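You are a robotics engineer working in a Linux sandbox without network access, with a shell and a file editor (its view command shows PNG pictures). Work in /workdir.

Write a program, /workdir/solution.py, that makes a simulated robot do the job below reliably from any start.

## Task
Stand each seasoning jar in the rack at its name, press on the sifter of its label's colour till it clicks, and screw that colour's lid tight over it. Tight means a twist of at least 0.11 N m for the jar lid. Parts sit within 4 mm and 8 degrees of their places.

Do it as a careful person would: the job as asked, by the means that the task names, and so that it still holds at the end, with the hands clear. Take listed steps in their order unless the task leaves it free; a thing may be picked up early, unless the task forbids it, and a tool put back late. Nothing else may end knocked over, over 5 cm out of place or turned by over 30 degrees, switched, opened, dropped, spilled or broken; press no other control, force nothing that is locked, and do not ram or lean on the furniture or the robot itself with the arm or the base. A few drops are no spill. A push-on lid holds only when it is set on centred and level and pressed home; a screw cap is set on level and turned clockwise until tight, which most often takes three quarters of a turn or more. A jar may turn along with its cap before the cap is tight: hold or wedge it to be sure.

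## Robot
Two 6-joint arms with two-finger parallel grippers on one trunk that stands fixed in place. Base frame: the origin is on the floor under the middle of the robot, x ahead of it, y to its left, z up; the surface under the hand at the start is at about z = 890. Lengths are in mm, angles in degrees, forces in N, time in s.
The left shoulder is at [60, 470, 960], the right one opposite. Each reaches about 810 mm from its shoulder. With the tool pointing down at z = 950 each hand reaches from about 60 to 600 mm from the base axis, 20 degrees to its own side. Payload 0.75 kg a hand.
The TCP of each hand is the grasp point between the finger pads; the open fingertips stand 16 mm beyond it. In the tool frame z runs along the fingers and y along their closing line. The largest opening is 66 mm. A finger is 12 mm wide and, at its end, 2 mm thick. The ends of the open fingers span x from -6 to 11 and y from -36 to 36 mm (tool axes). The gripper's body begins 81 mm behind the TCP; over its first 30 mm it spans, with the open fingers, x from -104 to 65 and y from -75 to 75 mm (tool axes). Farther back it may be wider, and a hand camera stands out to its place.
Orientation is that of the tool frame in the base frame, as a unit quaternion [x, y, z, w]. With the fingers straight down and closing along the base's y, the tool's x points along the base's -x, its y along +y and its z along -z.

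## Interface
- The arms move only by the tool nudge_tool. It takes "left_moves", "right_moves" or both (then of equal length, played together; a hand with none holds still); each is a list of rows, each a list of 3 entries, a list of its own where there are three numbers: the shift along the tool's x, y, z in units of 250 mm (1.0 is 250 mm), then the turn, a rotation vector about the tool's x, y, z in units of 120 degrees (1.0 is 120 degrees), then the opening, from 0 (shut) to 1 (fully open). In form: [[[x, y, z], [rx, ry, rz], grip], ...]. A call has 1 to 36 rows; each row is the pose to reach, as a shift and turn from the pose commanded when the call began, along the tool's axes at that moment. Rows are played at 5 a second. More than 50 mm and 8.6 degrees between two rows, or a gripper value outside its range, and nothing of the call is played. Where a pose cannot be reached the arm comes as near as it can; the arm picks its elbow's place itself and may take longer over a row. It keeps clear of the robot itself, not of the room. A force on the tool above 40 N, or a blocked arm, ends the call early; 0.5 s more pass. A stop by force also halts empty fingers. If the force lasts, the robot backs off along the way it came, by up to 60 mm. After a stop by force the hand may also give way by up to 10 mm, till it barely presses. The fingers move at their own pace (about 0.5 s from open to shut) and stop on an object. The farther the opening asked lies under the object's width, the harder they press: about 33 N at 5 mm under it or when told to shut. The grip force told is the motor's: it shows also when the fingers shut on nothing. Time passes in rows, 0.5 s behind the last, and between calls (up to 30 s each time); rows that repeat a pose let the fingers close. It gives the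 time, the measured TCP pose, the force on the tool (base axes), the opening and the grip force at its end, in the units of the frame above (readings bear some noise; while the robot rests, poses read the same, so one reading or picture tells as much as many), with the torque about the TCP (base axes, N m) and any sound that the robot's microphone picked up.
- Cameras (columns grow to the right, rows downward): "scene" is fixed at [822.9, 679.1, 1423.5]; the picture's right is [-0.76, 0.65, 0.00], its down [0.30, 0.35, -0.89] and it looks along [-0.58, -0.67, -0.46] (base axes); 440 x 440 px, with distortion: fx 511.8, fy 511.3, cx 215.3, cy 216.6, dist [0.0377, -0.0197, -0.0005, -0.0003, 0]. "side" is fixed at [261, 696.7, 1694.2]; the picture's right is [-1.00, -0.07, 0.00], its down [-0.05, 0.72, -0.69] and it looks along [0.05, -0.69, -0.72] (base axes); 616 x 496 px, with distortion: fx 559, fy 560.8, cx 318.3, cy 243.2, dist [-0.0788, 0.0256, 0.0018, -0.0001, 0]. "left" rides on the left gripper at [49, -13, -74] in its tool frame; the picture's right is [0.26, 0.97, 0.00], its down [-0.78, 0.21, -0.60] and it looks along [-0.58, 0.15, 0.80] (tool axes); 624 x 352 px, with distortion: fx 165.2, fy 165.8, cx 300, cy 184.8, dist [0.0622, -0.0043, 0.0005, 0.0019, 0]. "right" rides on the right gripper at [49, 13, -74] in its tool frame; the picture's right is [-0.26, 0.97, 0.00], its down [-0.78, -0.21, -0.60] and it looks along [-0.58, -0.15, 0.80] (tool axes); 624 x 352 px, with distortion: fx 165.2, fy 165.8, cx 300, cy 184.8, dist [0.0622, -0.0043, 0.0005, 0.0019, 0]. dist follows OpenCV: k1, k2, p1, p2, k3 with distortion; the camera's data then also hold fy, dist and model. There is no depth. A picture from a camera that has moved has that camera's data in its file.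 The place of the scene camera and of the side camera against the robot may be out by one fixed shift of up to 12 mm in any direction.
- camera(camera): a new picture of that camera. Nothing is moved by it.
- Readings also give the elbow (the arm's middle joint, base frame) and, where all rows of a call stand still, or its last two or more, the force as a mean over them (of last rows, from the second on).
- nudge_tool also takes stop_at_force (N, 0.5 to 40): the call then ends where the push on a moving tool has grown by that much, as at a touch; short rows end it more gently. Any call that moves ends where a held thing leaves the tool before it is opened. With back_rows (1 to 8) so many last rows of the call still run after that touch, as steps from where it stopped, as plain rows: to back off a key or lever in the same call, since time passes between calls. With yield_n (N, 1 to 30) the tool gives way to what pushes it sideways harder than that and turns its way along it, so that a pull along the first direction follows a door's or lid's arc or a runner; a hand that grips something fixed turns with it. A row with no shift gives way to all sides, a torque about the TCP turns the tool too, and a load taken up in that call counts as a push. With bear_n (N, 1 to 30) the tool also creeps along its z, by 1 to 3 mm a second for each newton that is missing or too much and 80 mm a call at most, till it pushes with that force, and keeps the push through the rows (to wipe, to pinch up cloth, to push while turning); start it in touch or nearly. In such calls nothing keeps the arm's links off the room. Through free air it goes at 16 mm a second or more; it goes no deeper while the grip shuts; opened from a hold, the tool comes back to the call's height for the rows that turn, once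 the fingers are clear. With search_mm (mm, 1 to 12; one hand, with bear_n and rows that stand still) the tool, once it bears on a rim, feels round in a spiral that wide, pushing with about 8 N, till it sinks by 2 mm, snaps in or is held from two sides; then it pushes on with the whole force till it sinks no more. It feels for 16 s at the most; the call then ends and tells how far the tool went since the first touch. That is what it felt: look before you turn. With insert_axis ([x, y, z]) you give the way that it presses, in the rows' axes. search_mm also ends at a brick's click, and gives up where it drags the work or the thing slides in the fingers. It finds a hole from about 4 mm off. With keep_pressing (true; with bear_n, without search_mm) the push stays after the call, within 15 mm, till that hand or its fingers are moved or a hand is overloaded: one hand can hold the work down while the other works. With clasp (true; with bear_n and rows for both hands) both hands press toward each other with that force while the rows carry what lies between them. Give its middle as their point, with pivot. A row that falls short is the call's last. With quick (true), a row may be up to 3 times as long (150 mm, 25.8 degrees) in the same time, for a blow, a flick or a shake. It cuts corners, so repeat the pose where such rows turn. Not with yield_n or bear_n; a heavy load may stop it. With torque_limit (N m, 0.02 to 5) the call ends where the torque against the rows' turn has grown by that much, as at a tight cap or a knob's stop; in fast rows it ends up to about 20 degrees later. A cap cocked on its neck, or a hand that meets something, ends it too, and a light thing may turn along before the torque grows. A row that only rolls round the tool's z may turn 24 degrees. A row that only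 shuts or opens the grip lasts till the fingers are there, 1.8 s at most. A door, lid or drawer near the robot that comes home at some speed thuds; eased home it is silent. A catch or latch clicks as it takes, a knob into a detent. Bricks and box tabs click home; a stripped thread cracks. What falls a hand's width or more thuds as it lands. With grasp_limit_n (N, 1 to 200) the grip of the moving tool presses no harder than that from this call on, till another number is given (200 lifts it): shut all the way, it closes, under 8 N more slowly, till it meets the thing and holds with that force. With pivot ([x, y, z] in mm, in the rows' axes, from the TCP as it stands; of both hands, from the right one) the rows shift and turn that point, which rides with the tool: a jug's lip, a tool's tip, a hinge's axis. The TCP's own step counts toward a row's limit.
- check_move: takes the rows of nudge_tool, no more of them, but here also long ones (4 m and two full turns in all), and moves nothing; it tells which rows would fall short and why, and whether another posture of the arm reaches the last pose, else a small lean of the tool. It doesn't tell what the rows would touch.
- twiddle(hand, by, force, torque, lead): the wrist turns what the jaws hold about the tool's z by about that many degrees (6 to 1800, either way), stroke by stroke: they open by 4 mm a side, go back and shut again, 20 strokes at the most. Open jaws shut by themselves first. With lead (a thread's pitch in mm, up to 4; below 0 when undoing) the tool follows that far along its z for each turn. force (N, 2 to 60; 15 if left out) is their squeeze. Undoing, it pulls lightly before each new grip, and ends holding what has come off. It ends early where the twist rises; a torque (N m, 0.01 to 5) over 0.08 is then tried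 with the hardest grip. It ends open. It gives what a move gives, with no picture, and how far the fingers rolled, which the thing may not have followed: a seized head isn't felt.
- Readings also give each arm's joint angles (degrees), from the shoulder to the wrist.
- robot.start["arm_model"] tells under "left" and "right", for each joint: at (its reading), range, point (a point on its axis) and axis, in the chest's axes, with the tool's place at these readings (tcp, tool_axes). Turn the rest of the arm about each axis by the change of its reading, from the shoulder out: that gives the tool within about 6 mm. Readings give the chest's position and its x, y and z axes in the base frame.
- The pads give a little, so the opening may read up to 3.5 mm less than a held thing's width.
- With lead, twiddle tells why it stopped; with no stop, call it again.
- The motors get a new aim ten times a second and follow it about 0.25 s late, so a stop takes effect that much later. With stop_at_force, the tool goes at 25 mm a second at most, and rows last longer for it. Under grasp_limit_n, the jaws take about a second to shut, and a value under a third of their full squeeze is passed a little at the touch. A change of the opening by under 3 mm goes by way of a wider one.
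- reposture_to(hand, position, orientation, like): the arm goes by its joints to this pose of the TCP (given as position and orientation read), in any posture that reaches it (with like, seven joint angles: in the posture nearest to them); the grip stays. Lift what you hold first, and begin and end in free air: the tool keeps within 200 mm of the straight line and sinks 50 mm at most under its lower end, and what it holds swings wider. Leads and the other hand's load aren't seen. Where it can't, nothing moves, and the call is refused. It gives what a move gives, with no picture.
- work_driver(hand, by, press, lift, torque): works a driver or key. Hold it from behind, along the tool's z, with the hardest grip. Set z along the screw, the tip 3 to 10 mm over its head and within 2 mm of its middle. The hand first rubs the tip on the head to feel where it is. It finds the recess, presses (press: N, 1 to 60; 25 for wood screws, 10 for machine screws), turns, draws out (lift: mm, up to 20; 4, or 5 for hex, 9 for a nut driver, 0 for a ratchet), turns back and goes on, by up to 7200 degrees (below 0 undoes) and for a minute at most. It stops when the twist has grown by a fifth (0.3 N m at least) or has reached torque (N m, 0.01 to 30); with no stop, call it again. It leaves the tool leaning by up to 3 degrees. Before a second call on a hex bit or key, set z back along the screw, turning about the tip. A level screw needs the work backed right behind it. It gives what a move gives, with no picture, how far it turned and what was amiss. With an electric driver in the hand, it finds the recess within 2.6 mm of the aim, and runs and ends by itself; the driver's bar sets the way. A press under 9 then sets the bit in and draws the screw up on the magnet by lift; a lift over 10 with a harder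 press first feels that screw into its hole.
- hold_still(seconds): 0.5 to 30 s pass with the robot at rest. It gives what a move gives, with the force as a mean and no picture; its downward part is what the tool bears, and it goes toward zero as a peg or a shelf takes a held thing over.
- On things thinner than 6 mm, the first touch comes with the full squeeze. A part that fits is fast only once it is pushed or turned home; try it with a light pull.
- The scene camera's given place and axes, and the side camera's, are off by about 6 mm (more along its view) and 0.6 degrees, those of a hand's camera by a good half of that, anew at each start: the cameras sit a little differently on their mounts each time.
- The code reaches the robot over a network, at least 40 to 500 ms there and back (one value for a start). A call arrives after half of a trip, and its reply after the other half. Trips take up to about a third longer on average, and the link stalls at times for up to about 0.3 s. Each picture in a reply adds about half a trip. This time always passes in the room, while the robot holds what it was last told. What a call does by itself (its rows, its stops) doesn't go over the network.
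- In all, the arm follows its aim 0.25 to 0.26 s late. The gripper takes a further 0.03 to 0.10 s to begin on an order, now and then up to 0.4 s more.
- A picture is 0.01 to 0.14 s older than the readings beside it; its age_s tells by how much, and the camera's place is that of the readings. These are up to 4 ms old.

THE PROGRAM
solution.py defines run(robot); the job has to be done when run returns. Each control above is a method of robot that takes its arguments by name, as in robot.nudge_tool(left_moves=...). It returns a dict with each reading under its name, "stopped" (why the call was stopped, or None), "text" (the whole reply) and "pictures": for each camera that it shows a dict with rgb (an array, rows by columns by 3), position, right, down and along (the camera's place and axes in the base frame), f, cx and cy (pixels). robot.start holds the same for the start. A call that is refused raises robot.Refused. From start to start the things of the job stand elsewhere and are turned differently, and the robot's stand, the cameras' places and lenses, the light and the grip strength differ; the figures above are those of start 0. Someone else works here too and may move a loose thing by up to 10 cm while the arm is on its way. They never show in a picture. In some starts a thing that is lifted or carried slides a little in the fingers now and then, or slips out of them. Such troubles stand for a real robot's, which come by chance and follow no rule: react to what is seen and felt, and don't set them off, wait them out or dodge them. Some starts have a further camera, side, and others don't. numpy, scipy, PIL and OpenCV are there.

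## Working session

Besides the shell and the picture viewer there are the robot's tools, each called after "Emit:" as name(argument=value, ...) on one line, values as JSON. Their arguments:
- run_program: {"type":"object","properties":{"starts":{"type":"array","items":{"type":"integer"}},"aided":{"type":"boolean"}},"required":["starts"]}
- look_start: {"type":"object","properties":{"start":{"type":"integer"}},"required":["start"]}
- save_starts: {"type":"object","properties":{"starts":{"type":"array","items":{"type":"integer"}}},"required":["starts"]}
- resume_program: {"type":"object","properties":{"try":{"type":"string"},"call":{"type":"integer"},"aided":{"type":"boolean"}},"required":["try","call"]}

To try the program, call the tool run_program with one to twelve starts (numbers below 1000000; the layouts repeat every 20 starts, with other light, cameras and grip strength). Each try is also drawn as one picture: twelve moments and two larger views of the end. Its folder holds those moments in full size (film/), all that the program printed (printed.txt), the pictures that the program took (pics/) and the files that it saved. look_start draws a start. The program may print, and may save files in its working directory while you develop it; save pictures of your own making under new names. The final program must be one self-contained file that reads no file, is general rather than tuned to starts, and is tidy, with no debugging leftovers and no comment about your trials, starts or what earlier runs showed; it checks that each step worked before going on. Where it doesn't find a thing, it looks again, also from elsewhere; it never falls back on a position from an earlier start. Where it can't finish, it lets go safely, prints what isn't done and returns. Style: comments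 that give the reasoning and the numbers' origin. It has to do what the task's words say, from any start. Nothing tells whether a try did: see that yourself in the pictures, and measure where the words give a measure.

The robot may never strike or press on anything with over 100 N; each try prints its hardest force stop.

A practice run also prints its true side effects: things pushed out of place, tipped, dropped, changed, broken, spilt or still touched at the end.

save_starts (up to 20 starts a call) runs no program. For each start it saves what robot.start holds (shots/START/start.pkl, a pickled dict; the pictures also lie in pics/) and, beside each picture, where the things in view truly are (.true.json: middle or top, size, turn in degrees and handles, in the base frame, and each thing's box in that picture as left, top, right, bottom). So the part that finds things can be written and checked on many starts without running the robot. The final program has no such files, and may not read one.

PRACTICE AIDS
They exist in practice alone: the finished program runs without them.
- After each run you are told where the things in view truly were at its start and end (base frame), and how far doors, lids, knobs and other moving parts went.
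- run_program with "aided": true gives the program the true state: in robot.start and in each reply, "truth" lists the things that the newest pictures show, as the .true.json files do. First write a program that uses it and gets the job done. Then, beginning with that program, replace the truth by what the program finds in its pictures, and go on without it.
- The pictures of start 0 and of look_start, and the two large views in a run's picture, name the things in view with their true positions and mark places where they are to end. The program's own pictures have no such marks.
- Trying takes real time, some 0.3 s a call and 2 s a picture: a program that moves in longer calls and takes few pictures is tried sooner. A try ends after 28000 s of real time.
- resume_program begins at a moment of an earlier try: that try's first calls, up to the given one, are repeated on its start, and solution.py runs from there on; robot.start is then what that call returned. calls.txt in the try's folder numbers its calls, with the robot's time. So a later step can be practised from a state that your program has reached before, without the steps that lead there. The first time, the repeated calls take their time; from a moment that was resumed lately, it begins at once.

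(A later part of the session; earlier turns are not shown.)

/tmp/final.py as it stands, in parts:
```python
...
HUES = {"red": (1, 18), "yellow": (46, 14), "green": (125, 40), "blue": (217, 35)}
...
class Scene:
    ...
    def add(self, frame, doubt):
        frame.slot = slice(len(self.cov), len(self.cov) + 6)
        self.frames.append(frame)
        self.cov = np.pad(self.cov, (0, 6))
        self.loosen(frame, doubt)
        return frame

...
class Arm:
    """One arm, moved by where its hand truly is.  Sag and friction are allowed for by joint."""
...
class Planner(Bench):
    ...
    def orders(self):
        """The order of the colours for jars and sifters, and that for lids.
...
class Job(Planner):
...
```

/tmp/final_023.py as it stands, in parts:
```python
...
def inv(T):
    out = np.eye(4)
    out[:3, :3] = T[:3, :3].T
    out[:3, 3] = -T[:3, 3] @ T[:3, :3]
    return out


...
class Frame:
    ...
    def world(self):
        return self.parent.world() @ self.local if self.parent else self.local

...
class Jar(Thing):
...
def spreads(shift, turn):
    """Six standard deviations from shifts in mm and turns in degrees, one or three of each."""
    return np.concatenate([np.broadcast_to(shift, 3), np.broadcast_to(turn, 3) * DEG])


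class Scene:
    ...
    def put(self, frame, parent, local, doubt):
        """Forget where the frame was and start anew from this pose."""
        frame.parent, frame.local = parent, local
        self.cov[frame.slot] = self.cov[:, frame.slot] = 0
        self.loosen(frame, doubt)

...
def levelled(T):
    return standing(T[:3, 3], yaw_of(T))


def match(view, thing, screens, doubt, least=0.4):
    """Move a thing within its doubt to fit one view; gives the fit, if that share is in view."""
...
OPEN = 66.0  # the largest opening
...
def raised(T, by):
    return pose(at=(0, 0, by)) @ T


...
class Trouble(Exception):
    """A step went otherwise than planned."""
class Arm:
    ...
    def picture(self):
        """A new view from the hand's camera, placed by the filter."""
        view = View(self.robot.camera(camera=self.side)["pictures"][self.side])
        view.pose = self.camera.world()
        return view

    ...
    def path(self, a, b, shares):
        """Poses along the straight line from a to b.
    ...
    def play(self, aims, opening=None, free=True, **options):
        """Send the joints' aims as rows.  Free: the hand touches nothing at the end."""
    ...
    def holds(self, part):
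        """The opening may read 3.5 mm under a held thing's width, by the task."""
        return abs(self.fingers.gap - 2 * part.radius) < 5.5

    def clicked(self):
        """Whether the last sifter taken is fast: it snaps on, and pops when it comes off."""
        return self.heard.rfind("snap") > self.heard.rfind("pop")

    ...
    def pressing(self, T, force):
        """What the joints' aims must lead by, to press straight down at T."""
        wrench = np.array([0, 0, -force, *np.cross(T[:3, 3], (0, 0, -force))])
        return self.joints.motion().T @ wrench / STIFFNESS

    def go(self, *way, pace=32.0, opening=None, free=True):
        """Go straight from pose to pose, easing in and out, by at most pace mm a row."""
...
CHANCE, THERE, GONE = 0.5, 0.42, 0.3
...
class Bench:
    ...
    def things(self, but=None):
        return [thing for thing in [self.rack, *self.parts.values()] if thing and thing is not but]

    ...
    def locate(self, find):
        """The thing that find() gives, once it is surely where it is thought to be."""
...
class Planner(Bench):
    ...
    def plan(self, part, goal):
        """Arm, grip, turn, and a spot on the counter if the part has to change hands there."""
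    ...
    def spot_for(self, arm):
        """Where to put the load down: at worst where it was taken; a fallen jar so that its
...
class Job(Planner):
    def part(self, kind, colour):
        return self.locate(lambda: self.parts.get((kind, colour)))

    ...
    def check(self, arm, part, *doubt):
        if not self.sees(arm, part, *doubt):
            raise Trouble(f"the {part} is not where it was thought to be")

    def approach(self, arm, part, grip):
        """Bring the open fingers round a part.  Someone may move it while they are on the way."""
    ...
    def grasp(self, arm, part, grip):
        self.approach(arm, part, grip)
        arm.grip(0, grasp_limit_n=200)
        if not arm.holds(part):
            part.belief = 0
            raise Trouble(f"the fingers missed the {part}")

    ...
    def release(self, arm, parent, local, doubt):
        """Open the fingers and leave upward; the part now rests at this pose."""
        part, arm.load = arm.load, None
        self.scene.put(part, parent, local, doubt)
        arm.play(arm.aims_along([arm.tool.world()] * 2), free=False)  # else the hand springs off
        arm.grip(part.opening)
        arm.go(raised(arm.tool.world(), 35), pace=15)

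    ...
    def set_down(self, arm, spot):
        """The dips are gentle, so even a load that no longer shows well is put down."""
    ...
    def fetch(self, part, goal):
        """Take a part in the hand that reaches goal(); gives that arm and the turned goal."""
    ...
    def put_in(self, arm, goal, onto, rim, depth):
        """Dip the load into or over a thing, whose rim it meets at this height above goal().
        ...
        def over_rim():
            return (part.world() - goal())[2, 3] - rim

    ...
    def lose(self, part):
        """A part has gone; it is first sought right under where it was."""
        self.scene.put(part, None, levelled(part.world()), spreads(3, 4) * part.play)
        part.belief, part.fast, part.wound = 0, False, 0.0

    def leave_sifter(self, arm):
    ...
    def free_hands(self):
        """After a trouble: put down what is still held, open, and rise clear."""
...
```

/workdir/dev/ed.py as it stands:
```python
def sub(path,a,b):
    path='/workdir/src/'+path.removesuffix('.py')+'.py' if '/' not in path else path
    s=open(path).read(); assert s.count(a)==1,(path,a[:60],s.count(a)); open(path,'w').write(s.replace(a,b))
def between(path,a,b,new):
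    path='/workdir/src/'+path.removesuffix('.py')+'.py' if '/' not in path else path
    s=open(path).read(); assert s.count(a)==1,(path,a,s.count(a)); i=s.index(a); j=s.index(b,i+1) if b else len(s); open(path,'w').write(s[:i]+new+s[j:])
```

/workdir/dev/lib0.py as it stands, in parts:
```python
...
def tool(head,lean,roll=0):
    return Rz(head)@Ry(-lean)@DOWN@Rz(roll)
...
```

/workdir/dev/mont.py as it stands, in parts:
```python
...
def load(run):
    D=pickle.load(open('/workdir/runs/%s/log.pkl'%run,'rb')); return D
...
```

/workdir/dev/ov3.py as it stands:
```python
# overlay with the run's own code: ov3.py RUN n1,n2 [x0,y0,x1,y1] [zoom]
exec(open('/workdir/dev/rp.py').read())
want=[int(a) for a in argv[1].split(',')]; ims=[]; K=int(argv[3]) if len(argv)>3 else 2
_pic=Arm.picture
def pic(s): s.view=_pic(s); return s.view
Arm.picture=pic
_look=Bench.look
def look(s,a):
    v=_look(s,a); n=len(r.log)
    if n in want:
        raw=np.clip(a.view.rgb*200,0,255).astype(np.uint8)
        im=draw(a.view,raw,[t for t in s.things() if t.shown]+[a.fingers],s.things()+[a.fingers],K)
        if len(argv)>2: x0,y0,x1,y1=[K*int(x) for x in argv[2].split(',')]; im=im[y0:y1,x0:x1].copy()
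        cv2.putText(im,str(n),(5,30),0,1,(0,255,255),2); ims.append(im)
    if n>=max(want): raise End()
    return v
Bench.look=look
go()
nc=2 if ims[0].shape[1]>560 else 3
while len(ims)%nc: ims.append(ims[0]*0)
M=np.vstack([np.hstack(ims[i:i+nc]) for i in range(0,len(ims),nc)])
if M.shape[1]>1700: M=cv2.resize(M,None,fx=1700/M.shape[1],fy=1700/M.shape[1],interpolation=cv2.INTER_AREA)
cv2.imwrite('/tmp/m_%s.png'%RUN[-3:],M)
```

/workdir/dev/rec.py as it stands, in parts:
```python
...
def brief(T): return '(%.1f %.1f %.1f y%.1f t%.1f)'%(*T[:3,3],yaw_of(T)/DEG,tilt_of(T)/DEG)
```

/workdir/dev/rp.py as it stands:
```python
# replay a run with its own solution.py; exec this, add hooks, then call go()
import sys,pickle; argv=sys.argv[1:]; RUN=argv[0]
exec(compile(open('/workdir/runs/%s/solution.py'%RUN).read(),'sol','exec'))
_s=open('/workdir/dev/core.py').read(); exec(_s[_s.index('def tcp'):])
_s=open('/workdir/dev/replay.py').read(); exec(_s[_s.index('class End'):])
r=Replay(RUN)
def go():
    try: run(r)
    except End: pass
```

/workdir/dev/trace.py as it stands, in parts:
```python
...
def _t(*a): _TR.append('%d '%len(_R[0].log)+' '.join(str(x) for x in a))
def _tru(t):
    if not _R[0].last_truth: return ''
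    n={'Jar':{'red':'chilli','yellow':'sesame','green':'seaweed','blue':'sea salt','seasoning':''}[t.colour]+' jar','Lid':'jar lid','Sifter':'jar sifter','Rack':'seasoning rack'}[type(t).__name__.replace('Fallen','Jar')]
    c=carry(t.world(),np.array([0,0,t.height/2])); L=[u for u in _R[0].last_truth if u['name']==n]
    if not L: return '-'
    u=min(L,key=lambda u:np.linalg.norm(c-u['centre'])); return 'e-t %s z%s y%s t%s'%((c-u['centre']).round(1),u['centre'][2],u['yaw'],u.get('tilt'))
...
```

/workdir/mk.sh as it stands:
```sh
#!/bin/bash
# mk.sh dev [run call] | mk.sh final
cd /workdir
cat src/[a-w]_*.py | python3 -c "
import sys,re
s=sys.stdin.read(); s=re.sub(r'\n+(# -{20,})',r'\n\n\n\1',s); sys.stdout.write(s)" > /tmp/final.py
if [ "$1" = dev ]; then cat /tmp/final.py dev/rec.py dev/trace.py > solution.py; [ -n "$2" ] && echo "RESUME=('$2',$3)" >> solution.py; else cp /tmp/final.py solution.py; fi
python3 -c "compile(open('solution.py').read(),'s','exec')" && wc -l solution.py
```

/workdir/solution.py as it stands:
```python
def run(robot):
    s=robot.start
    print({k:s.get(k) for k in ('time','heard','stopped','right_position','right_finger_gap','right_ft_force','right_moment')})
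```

```bash
cd /workdir; python3 - <<'E'
# the calls round each snap: forces and moments
import pickle,glob,numpy as np
rows=[]
for d in sorted(glob.glob('runs/02[46]_*/log.pkl')):
    L=pickle.load(open(d,'rb'))['log']
    for i,(name,kw,c) in enumerate(L):
        if c.get('heard')=='snap':
            side='left' if 'left_moves' in kw else 'right'
            N=[e for e in L[i-2:i+5] if e[0]=='nudge_tool']
            k=[j for j,e in enumerate(N) if e is L[i]][0]
            P=[np.array(e[2][side+'_position']) for e in N]
            rows.append((d[5:17],i+1,len(kw[side+'_moves']),N[k][2][side+'_ft_force'],N[k+1][2][side+'_ft_force'],(P[k]-P[k-1]).round(1),(P[k+1]-P[k]).round(1),(P[k+2]-P[k+1]).round(1)))
for r in rows[::2]: print(*r)
E
```

```text
024_start212 182 3 [4.9, 4.7, 10.2] [-8.2, -5.8, 0.4] [-0.6 -0.1 -1.1] [0.  0.  0.1] [-1.  -0.5 -3.6]
024_start212 272 3 [-7.6, 6.4, 1.3] [4.3, -2.0, 9.2] [-0.8  0.  -3.1] [ 0.4 -0.2  0.1] [-1.   0.9 -4.1]
024_start213 173 3 [0.3, 0.0, 5.9] [1.9, 2.6, 6.4] [ 0.  -0.8 -1. ] [ 0.2  0.3 -0.1] [-1.4 -0.4 -2.5]
024_start213 254 3 [1.1, 1.1, 4.4] [-1.0, 1.9, 3.6] [ 0.5  0.4 -4. ] [0. 0. 0.] [-0.6  0.6 -1.3]
024_start214 215 3 [-2.5, -1.5, 4.1] [-1.5, -1.0, 1.9] [ 0.  -0.3 -0.8] [-0.1  0.  -0.1] [-0.7 -0.4 -2.2]
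024_start214 283 3 [-5.9, 4.8, 1.1] [-5.7, 4.7, 0.6] [-1.2  0.8 -3.6] [-0.5  0.5  0.1] [ 0.3  0.  -1.8]
024_start215 279 3 [2.5, 0.9, 6.6] [-3.4, -4.2, 1.3] [ 0.2  0.  -1.8] [-0.1 -0.1  0. ] [-0.4 -0.7 -2.2]
024_start215 327 4 [-7.1, 6.2, -1.2] [-6.4, 5.0, -0.6] [  0.3  -0.4 -12.9] [0.1 0.  0. ] [ 0.3 -0.6  0. ]
024_start216 200 3 [-3.5, -2.6, 6.6] [2.8, 0.9, 6.2] [-0.3 -0.8 -1.7] [-0.2 -0.3  0.1] [-0.8  0.1 -1.1]
024_start216 271 3 [-5.2, 5.5, 1.3] [1.4, -1.6, 5.1] [ 0.   0.1 -3.7] [ 0.2 -0.2  0.1] [0.  0.1 0. ]
024_start217 215 3 [-2.9, -1.7, 4.2] [-2.3, -2.1, 2.8] [-0.3 -0.8 -2.4] [-0.1  0.   0.1] [-0.4  0.3 -1.2]
024_start217 269 3 [-4.7, 6.4, 3.1] [2.8, -3.2, 5.0] [-0.6  0.7 -4.1] [ 0.   0.  -0.1] [0.  0.  0.1]
024_start218 211 3 [-3.8, -1.9, 2.1] [-6.2, -3.6, 1.0] [-0.6 -0.6 -3.6] [-0.1 -0.2  0. ] [ 0.1  0.4 -1.1]
024_start218 269 3 [-3.9, -3.2, 2.7] [-8.1, -7.8, -0.9] [-0.1 -0.2 -3.4] [ 0.  -0.1  0. ] [ 0.4  0.8 -0.4]
024_start219 194 3 [-0.8, 0.5, 6.3] [-4.0, -1.7, 2.1] [-0.1  0.1 -0.8] [-0.1 -0.1  0. ] [-1.1 -0.4 -3.8]
024_start219 240 3 [-1.6, 2.8, 5.1] [3.5, -4.0, 7.3] [ 0.1  0.6 -0.9] [ 0.2 -0.4  0. ] [-0.3  0.2  0. ]
024_start225 252 3 [-0.9, 0.2, 5.6] [-0.7, -0.5, 3.6] [ 0.2 -1.2 -2.5] [-0.1 -0.3  0.2] [-2.   0.  -4.9]
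024_start225 346 3 [-8.1, 5.9, 3.5] [-5.0, 3.4, 2.1] [-0.1  0.6 -2.2] [ 0.1 -0.1  0. ] [ 0.8 -0.1  1.4]
024_start228 217 3 [-7.1, -5.5, 2.9] [1.7, 1.3, 4.8] [-0.7  0.3 -1.1] [0.  0.1 0. ] [-0.3 -0.2 -0.4]
024_start228 271 3 [-4.4, 3.3, 2.1] [1.7, -1.2, 6.5] [ 0.   0.2 -2.8] [ 0.4 -0.2  0.1] [-1.4  1.4 -5.1]
024_start231 188 3 [3.0, -3.1, 5.2] [-8.3, 6.1, 1.4] [-0.6 -0.2 -2.9] [-0.1  0.1  0.1] [ 0.3  0.2 -4.5]
024_start231 235 4 [-11.2, 8.2, -2.3] [-9.7, 7.0, -2.7] [  0.    0.1 -13.9] [0. 0. 0.] [-0.6  0.3 -1.3]
024_start232 242 4 [-7.2, -5.3, 1.1] [-7.8, -4.9, 0.3] [ -0.5   0.3 -12.1] [0.1 0.1 0. ] [-0.4  0.4 -0.7]
024_start232 332 3 [3.4, -1.1, 6.6] [-10.1, 8.3, -1.0] [-0.1  0.2 -2.7] [-1.   0.6 -0.1] [ 0.5 -0.3 -1.4]
026_start205 255 3 [2.1, 2.2, 5.6] [-2.9, -2.2, 2.0] [ 0.3 -0.5 -1.3] [ 0.2 -0.1  0. ] [-0.9 -0.5 -2.1]
026_start205 299 3 [-1.0, 0.1, 4.7] [3.5, -3.4, 7.0] [-0.4  0.4 -1.8] [-0.7  0.4  0. ] [0.4 0.5 0. ]
026_start255 176 3 [-1.7, -0.4, 5.7] [-7.7, -7.6, -1.0] [-0.1  0.4 -1.4] [-0.2 -0.3  0. ] [-0.7 -1.2 -4.2]
026_start255 226 3 [-3.1, 2.5, 4.1] [-2.4, 0.6, 1.9] [-0.2 -0.1 -1.1] [-0.1  0.   0. ] [-0.5  0.2 -2. ]
026_start258 207 3 [-0.8, 0.3, 4.3] [5.0, 4.3, 8.3] [ 0.  -0.6 -2.1] [0.3 0.1 0.1] [-2.  -1.1 -2.2]
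026_start258 279 3 [-5.8, -6.9, 1.8] [-7.4, -7.3, 2.2] [-0.2  0.  -1.2] [-0.1 -0.1  0. ] [-1.1 -1.1 -6.5]
026_start267 208 3 [-1.1, 0.8, 5.8] [-0.5, 0.7, 3.4] [-0.4 -0.5 -2.5] [ 0.3 -0.1  0.1] [ 0.2 -0.3 -1.1]
026_start267 258 3 [3.1, -3.2, 6.1] [-2.8, 4.8, 1.4] [ 0.3 -0.3 -1.1] [-0.1  0.   0. ] [-0.9  0.6 -2.4]
```

```bash
cd /workdir; awk '$1>=222 && $1<=275' runs/026_start267/trace.txt | cut -c1-200; python3 dev/ov3.py 026_start267 228,231,233,234 150,20,450,260 2
```

```text
222 settle 0.8 stretch 516
223 look r sR8/3 gJ9/10 yJ6/3 gS7/7 yS8/10 bS8/5 bJ5/2 | (440.0 -62.4 983.0 y-8.2 t0.8) e-t [-1.1  1.5 -0.5] z989.0 y-18.0 t1
223 lined True off [-0.4 -0.1  5.1]
224 dip 2.6 (439.6 -62.7 978.6 y-8.2 t0.5) e-t [-1.4  2.3  0.1] z984.0 y-18.0 t1 F [-2.2, -1.3, 1.3]
225 dip 6.7 (440.3 -62.3 971.9 y-8.3 t0.2) e-t [-0.6  2.7  0.4] z977.0 y-18.0 t1 F [-1.0, -1.4, 2.0]
226 look r sR8/3 gJ9/10 yJ6/2 gS5/3 yS8/10 bS8/5 bJ7/3 | (440.3 -62.5 971.7 y-8.3 t0.1) e-t [-0.7  2.5  0.2] z977.0 y-18.0 t1
227 * snap None gap 35.1
227 -- release right green jar  
231 look r sR9/3 gJ8/10 yJ7/7 gS7/5 yS8/10 bS8/5
231    placed [ 0.1  0.  70.3] (440.7 -62.5 970.2 y-98.0 t0.2) e-t [-0.3  1.5 -0.4] z976.0 y-18.0 t0
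231 ===== press_sifter yellow time 280.7
231 plan left lean 30 turn 95 spot None
231 -- grasp left yellow sifter 
234 look l rJ7/10 yJ6/4 yS0/10
234 !!TROUBLE press_sifter the yellow sifter is not where it was thought to be
235 ===== press_sifter yellow time 291.0
235 -- look_at  
237 look l sR6/1 yS0/10
237 -- look_at  
239 look l sR8/3 rS8/10 yS8/10
239 plan left lean 30 turn 120 spot None
239 -- grasp left yellow sifter 
241 look l sR4/4 rJ5/7 rS6/7 yS9/10
241    at (280.2 238.9 890.0 y0.0 t0.0) e-t [-0.8  0.9 -0.5] z896.0 y-178.0 t0 pinch [-0.7 -2.6 56.2]
241 settle 0.7 stretch 290
243 look l sR2/4 rJ7/8 rS7/10 yS9/10
243    at (280.1 238.6 890.0 y0.0 t0.0) e-t [-0.9  0.6 -0.5] z896.0 y-178.0 t0 pinch [ 0.2 -1.3  8.2]
243 settle 0.9 stretch 266
244 shut 35.0 20.6
246 look l sR3/4 rJ5/3 yS8/7 | (279.4 240.3 908.8 y-0.2 t0.3) e-t [-0.6  1.3 -0.7] z915.0 y-178.0 t0
246 -- put_in left  yellow jar  
248 look l sR8/3 gJ8/10 yJ8/10 gS5/1 yS8/7 bJ6/3 yL6/3 gL7/7 | (454.5 13.6 997.5 y22.1 t0.5) e-t [-0.5  1.6 -0. ] z1003.0 y-156.0 t1
253 settle 1.0 stretch 552
254 look l sR8/3 gJ9/10 yJ8/10 yS8/7 bJ7/3 yL6/3 gL7/8 | (450.8 8.7 987.1 y20.4 t1.7) e-t [-1.4  1.8  0.6] z992.0 y-157.0 t1
254 lined True off [-0.2 -0.   9.1]
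255 dip 6.6 (451.6 9.0 982.3 y20.3 t1.5) e-t [-0.5  2.   0.8] z987.0 y-157.0 t1 F [-1.9, 4.5, 0.0]
256 dip 10.3 (450.4 8.7 971.8 y20.2 t0.8) e-t [-0.6  1.7  0.3] z977.0 y-158.0 t1 F [-6.1, 8.3, -0.3]
257 look l sR8/3 gJ8/7 rJ7/3 yJ8/10 yS7/3 bJ6/3 yL4/1 gL7/7 | (450.7 8.5 971.3 y20.2 t0.7) e-t [-1.3  1.5 -0.2] z977.0 y-158.0 t1
258 * snap None gap 35.0
258 -- release left yellow jar  
262 look l sR8/3 gJ9/10 yJ8/10 yS8/5 bJ6/3 yL6/3 gL7/10
262    placed [-0.1  0.  70.4] (450.7 9.0 970.4 y-98.6 t0.2) e-t [-1.3  2.  -0.1] z976.0 y-157.0 t0
262 ===== press_sifter red time 325.0
262 plan left lean 25 turn 120 spot None
262 -- grasp left red sifter 
264 look l sR9/3 rS9/10 yJ8/10 bS6/5 bJ9/10 yL7/7 gL3/2
264    at (325.5 -43.0 890.0 y0.0 t0.0) e-t [-0.5  2.  -0.5] z896.0 y-10.0 t0 pinch [-0.5 -1.3 55. ]
264 settle 0.3 stretch 529
266 look l sR7/1 rS8/10 bS6/4 bJ9/10 yL7/6 bL6/8 gL5/3
266    at (325.7 -43.6 890.0 y0.0 t0.0) e-t [-0.3  1.4 -0.5] z896.0 y-10.0 t0 pinch [-1.1  0.7  8.8]
266 settle 0.7 stretch 513
267 shut 34.9 20.8
269 look l sR8/2 rS8/7 yJ7/3 bS6/4 bJ8/6 yL7/6 | (324.7 -43.6 908.6 y0.0 t0.3) e-t [-0.3  1.4  0.1] z914.0 y-10.0 t0
269 -- put_in left  red jar  
271 look l sR9/4 gJ6/4 rJ8/10 rS7/7 yJ9/10 yS3/1 bJ6/3 gL7/4 | (461.1 80.3 1000.0 y21.2 t0.4) e-t [-1.   1.3  0.5] z1005.0 y11.0 t0
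274 settle 0.7 stretch 527
275 look l sR9/4 gJ6/3 rJ8/10 rS8/7 yJ9/9 bJ5/2 gL6/4 | (459.8 81.8 985.7 y21.7 t0.8) e-t [-1.3  1.8  0.2] z991.0 y12.0 t0
275 lined True off [-0.8  0.6  7.6]
cpu 27
```

```bash
cd /workdir; python3 - <<'E'
import cv2,numpy as np,glob
d='runs/025_start267'
cams=[l.split() for l in open(d+'/calls.txt') if 'camera' in l]
pics=sorted(p for p in glob.glob(d+'/pics/*.png') if '/000' not in p)
sel=[(int(c[0]),p) for c,p in zip(cams,pics) if 236<int(c[0])<420]
print([(c,p[-13:-4]) for c,p in sel])
ims=[]
for c,p in sel[:30]:
    im=cv2.imread(p)[30:250,160:440].copy()
    cv2.putText(im,str(c),(5,25),0,0.8,(255,0,255),2); ims.append(im)
while len(ims)%6: ims.append(ims[0]*0)
cv2.imwrite('/tmp/a.png',np.vstack([np.hstack(ims[i:i+6]) for i in range(0,len(ims),6)]))
E
```

```text
[(240, '/273_left'), (249, '/282_left'), (252, '/285_left'), (260, '/294_left'), (263, '/297_left'), (271, '/305_left'), (274, '/309_left'), (278, '/313_left'), (283, '/318_left'), (286, '/321_left'), (290, '/325_left'), (297, '/333_left'), (304, '/340_left'), (307, '/343_left'), (312, '/348_left'), (315, '/352_left'), (317, '/354_left'), (319, '/356_left'), (323, '/360_left'), (326, '/363_left'), (328, '/365_left'), (331, '/369_left'), (333, '/371_left'), (336, '/374_left'), (341, '/379_left'), (344, '/382_left'), (349, '/387_left'), (351, '/390_left'), (353, '/392_left'), (356, '/395_left'), (358, '/397_left'), (361, '/400_left'), (364, '/403_left'), (369, '/408_left'), (372, '412_right'), (374, '414_right'), (380, '420_right'), (382, '422_right'), (383, '423_right'), (387, '427_right'), (390, '431_right'), (393, '434_right'), (397, '438_right'), (400, '/441_left'), (403, '/444_left'), (409, '/451_left'), (416, '/458_left')]
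```

View /tmp/a.png

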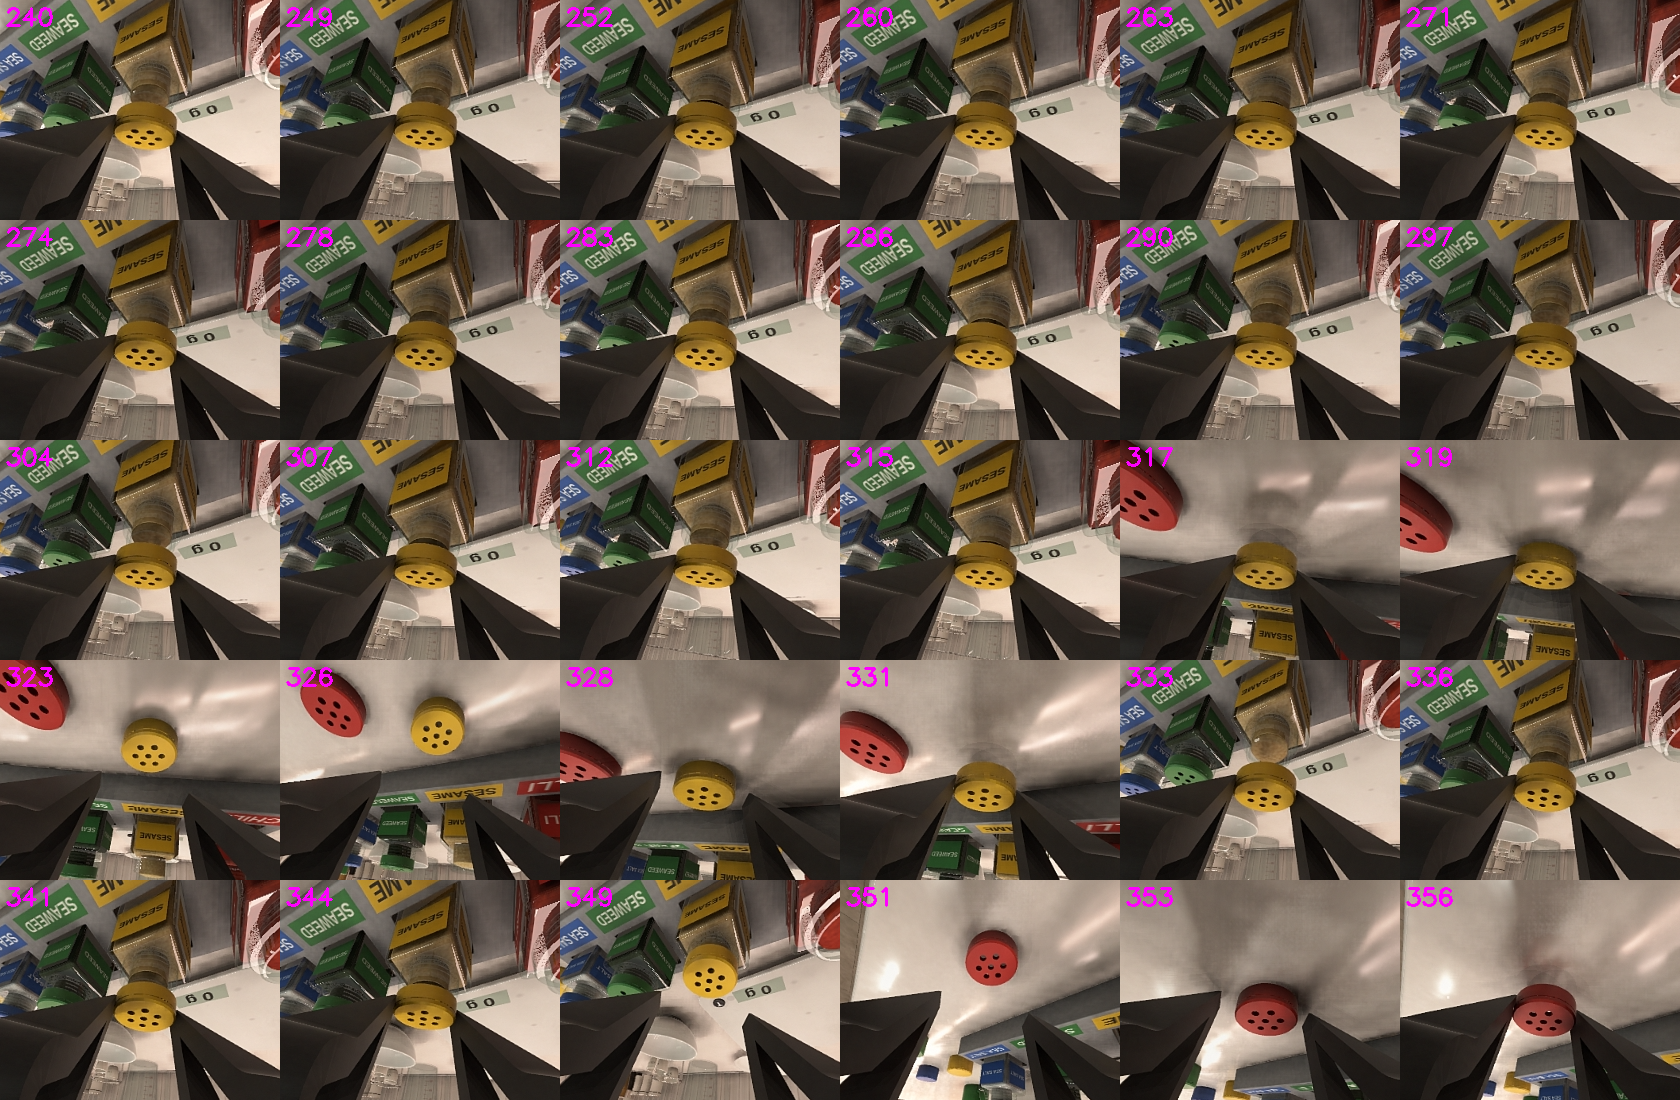

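```bash
cd /workdir; grep -n "heard\|clicked" src/*.py dev/trace.py dev/topple.py; cat dev/topple.py | head -40; python3 - <<'E'
import sys; sys.path.insert(0,'dev')
from ed import sub, between
sub('a_geometry','import itertools\n','import contextlib\nimport itertools\n')
sub('e_arm','''        self.opening, self.load, self.heard, self.calibrated = OPEN, None, "", False
''','''        self.opening, self.load, self.calibrated = OPEN, None, False
        self.clicked = False  # whether the sifter that it last reached for is fast on its jar
''')
sub('e_arm','''        self.heard += str(reply.get("heard") or "")
''','''        sound = str(reply.get("heard"))  # a sifter snaps on, and pops when it comes off
        if "snap" in sound or "pop" in sound:
            self.clicked = sound.rfind("snap") > sound.rfind("pop")
''')
between('e_arm','    def clicked(self):','    def aims_along','')
sub('h_job','''    def grasp(self, arm, part, grip):
        self.approach(arm, part, grip)
''','''    def grasp(self, arm, part, grip):
        arm.clicked = False
        self.approach(arm, part, grip)
''')
between('h_job','    def lift(self, arm, part):','    def release(','''    def hold(self, arm, part):
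        self.scene.put(part, arm.tool, inv(arm.tool.world()) @ part.world(), np.zeros(6))
        arm.load = part

    def lift(self, arm, part):
        part.origin = levelled(part.world())
        self.hold(arm, part)
        arm.go(raised(arm.tool.world(), 20), pace=15)
        self.check(arm, part, spreads(1, 0.7))

''')
sub('h_job','if over_rim() < -depth / 2 or arm.clicked():','if over_rim() < -depth / 2 or arm.clicked:')
sub('h_job','sifter.fast = arm.clicked()','sifter.fast = arm.clicked')
between('h_job','    def press_sifter(self, colour):','    def screw_lid','''    def try_pull(self, arm, jar):
        """Pull lightly on a sifter that gave no click: if the jar follows, it is fast already.

        The pull of 12 mm leaves the jar within its pocket, which is 18 mm deep.
        """
        start = arm.tool.world()
        arm.go(raised(start, 12), pace=5)
        view, screens = arm.picture(), self.things(jar) + [arm.fingers]
        stays, follows = (match(view, Jar(jar.colour, T), screens, spreads(1, 1), 0.2)
                          for T in (jar.world(), arm.tool.world() @ inv(start) @ jar.world()))
        if follows > max(stays, THERE):
            arm.clicked = True
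            arm.go(start, pace=5)

    def press_sifter(self, colour):
        sifter, jar = self.part(Sifter, colour), self.parts[Jar, colour]
        if sifter.fast:
            return
        self.locate(lambda: self.rack)
        if sifter.parent is jar:  # it is not lifted, since the grip alone may snap it on again
            arm, grip, *_ = self.plan(sifter, sifter.world())
            self.grasp(arm, sifter, grip)
            self.hold(arm, sifter)
        else:
            arm, mouth = self.fetch(sifter, lambda: raised(jar.world(), Jar.height))
            self.put_in(arm, mouth, jar, 0, 6)
        resting = arm.aim
        for force in (4, 8, 12, 16):  # much more would slide the fingers down the sifter
            if not arm.clicked:
                arm.play([resting + arm.pressing(arm.tool.world(), force)] * 3, free=False)
        if not arm.clicked:
            self.try_pull(arm, jar)
        if arm.clicked:
            self.leave_sifter(arm)
        if not sifter.fast:
            raise Trouble(f"the {sifter} is not fast")

''')
between('h_job','    def free_hands(self):','            if arm.opening == 0:','''    def free_hands(self):
        """After a trouble: put down what is still held, open, and rise clear."""
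        for arm in self.arms:
            if isinstance(arm.load, Sifter) and arm.clicked:
                self.leave_sifter(arm)
            elif arm.load and arm.holds(arm.load):
                # If something blocks the load, it is let go there rather than pushed again.
                with contextlib.suppress(Trouble, arm.robot.Refused):
                    self.set_down(arm, self.spot_for(arm))
            if arm.load:
                self.lose(arm.load)
                arm.load = None
''')
E
grep -n "heard\|clicked" src/*.py; ./mk.sh final; diff /tmp/final_023.py solution.py | wc -l; python3 -m pyflakes solution.py 2>&1 | head
```

```text
src/c_things.py:73:    fast = False  # whether it has clicked home
src/e_arm.py:76:        self.opening, self.load, self.heard, self.calibrated = OPEN, None, "", False
src/e_arm.py:91:        self.heard += str(reply.get("heard") or "")
src/e_arm.py:159:    def clicked(self):
src/e_arm.py:161:        return self.heard.rfind("snap") > self.heard.rfind("pop")
src/h_job.py:6:# clicked, and that of a lid where it meets the thread and where it is tight.
src/h_job.py:77:        arm.load, arm.heard = part, ""
src/h_job.py:161:            if over_rim() < -depth / 2 or arm.clicked():
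src/h_job.py:253:        sifter.fast = arm.clicked()
src/h_job.py:267:            if not arm.clicked():
src/h_job.py:269:        if arm.clicked():
src/h_job.py:272:            raise Trouble(f"the {sifter} has not clicked")
src/h_job.py:325:            if isinstance(part, Sifter) and arm.clicked():
dev/trace.py:35:_wrap(Arm,'take',None,lambda s,r,p:(p.get('heard') or p.get('stopped')) and _t('*',p.get('heard'),p.get('stopped'),'gap',s.fingers.gap))
# dev only: lets jars fall, to practise standing them up; stops after the jars
_done=set(); _put=Job.put_in
def _topple(s,arm,goal,onto,rim,depth):
    part=arm.load
    if type(part) is Jar and part.colour not in _done:
        _done.add(part.colour)
        rnd=np.random.default_rng(int(abs(part.world()[0,3]+part.world()[1,3])*10)); xmin=min(x for x,_ in s.ground)
        if len(_done)==2:
            spots=[T for c,T in s.free_spots(part,[arm]) if c<.3 and np.linalg.norm(T[:3,3]-SHOULDER[arm.side])<540 and T[0,3]>xmin+45]
            for _ in range(400):
                spot=spots[rnd.integers(len(spots))]; way=rnd.uniform(0,2*np.pi)
                R=pose(38*DEG*np.array([np.cos(way),np.sin(way),0]))@pose((0,0,yaw_of(part.world())+rnd.uniform(-1,1)))
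                P=pose(at=spot[:3,3]+(0,0,26))@R; T=P@inv(part.local)
                if s.awkwardness(arm,part,T)<4: break
        else:
            for _ in range(100):
                P=blend(part.world(),goal(),rnd.uniform(.4,.95)); P[2,3]=COUNTER+rnd.uniform(42,55); P[:2,3]+=rnd.normal(size=2)*8; T=P@inv(part.local)
                if room(carry(P,part.foot),s.things(part))>10 and P[0,3]>xmin+40: break
        _t('TOPPLE',brief(P))
        s.travel(arm,raised(T,10)); arm.go(T,pace=10)
        arm.load=None; arm.grip(OPEN); arm.go(raised(arm.tool.world(),50),pace=10); arm.load=part; arm.opening=0; arm.grip(0)
    return _put(s,arm,goal,onto,rim,depth)
_topple.__name__='put_in'; Job.put_in=_topple
def _skip(s,c): pass
Job.press_sifter=_skip; Job.screw_lid=_skip
_rj=Job.rack_jar; _n={}
def rack_jar(s,c):
    _n[c]=_n.get(c,0)+1
    if _n[c]>8 or (len(_done)>2 and c not in _done): print('skip',c); return
    _rj(s,c)
Job.rack_jar=rack_jar
src/c_things.py:73:    fast = False  # whether it has clicked home
src/e_arm.py:77:        self.clicked = False  # whether the sifter that it last reached for is fast on its jar
src/e_arm.py:92:        sound = str(reply.get("heard"))  # a sifter snaps on, and pops when it comes off
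src/e_arm.py:94:            self.clicked = sound.rfind("snap") > sound.rfind("pop")
src/h_job.py:6:# clicked, and that of a lid where it meets the thread and where it is tight.
src/h_job.py:68:        arm.clicked = False
src/h_job.py:165:            if over_rim() < -depth / 2 or arm.clicked:
src/h_job.py:257:        sifter.fast = arm.clicked
src/h_job.py:273:            arm.clicked = True
src/h_job.py:290:            if not arm.clicked:
src/h_job.py:292:        if not arm.clicked:
src/h_job.py:294:        if arm.clicked:
src/h_job.py:349:            if isinstance(arm.load, Sifter) and arm.clicked:
1773 solution.py
96
python3.13: No module named pyflakes
```

```bash
cd /workdir; cat > dev/deaf.py <<'E'
# dev only: forces the rare sifter cases; stops before the lids
_case={}; _now=[None]; _used=set()
_ps=Job.press_sifter
def press_sifter(s,c):
    if not _case:
        k=int(round(s.rack.world()[0,3]/7))
        cases=['falsepop','loose','nopress','deaf']
        for i,col in enumerate(HUES): _case[col]=cases[(i+k)%4]
        if BLOCK: _case[s.orders()[0][1]]='block'
    _now[0]=None if c in _used else _case[c]; _used.add(c); _t('CASE',c,_now[0])
    _ps(s,c)
Job.press_sifter=press_sifter
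_take=Arm.take
def take(s,r):
    _take(s,r)
    if _now[0] in('deaf','block') and s.clicked: s.clicked=False; _t('   (not heard)'); _now[0]='deaf2' if _now[0]=='deaf' else 'block2'
Arm.take=take
_ls=Job.leave_sifter
def leave_sifter(s,arm):
    if _now[0]=='falsepop': arm.clicked=False; _now[0]=None; _t('   (false pop)')
    _ls(s,arm)
Job.leave_sifter=leave_sifter
_pi=Job.put_in
def put_in(s,arm,goal,onto,rim,depth):
    _pi(s,arm,goal,onto,rim,4.5 if _now[0] in('loose','nopress') else depth)
    if _now[0]=='loose' and not arm.clicked:
        _now[0]=None; s.leave_sifter(arm); raise Trouble('(left loose)')
    if _now[0]=='nopress' and not arm.clicked:
        _now[0]=None; s.try_pull(arm,onto); raise Trouble('(pulled unpressed)')
Job.put_in=put_in
_tp=Job.try_pull; _m=match
def try_pull(s,arm,jar):
    global match
    if _now[0]=='block2': _now[0]=None; return
    def match(*a):
        r=_m(*a); _t('   pull fit %.2f'%r,brief(a[1].world()),_tru(a[1])); return r
    try: _tp(s,arm,jar)
    finally: match=_m
    _t('   pull ->',arm.clicked)
Job.try_pull=try_pull
def screw_lid(s,c): pass
Job.screw_lid=screw_lid
_run2=run
def run(robot):
    global BLOCK
    rack=[t for t in robot.start['truth'] if t['name']=='seasoning rack'][0]['centre']
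    BLOCK=round(rack[0]) in (484,414)
    _run2(robot)
E
./mk.sh dev && cat dev/deaf.py >> solution.py
```

```text
1849 solution.py
```

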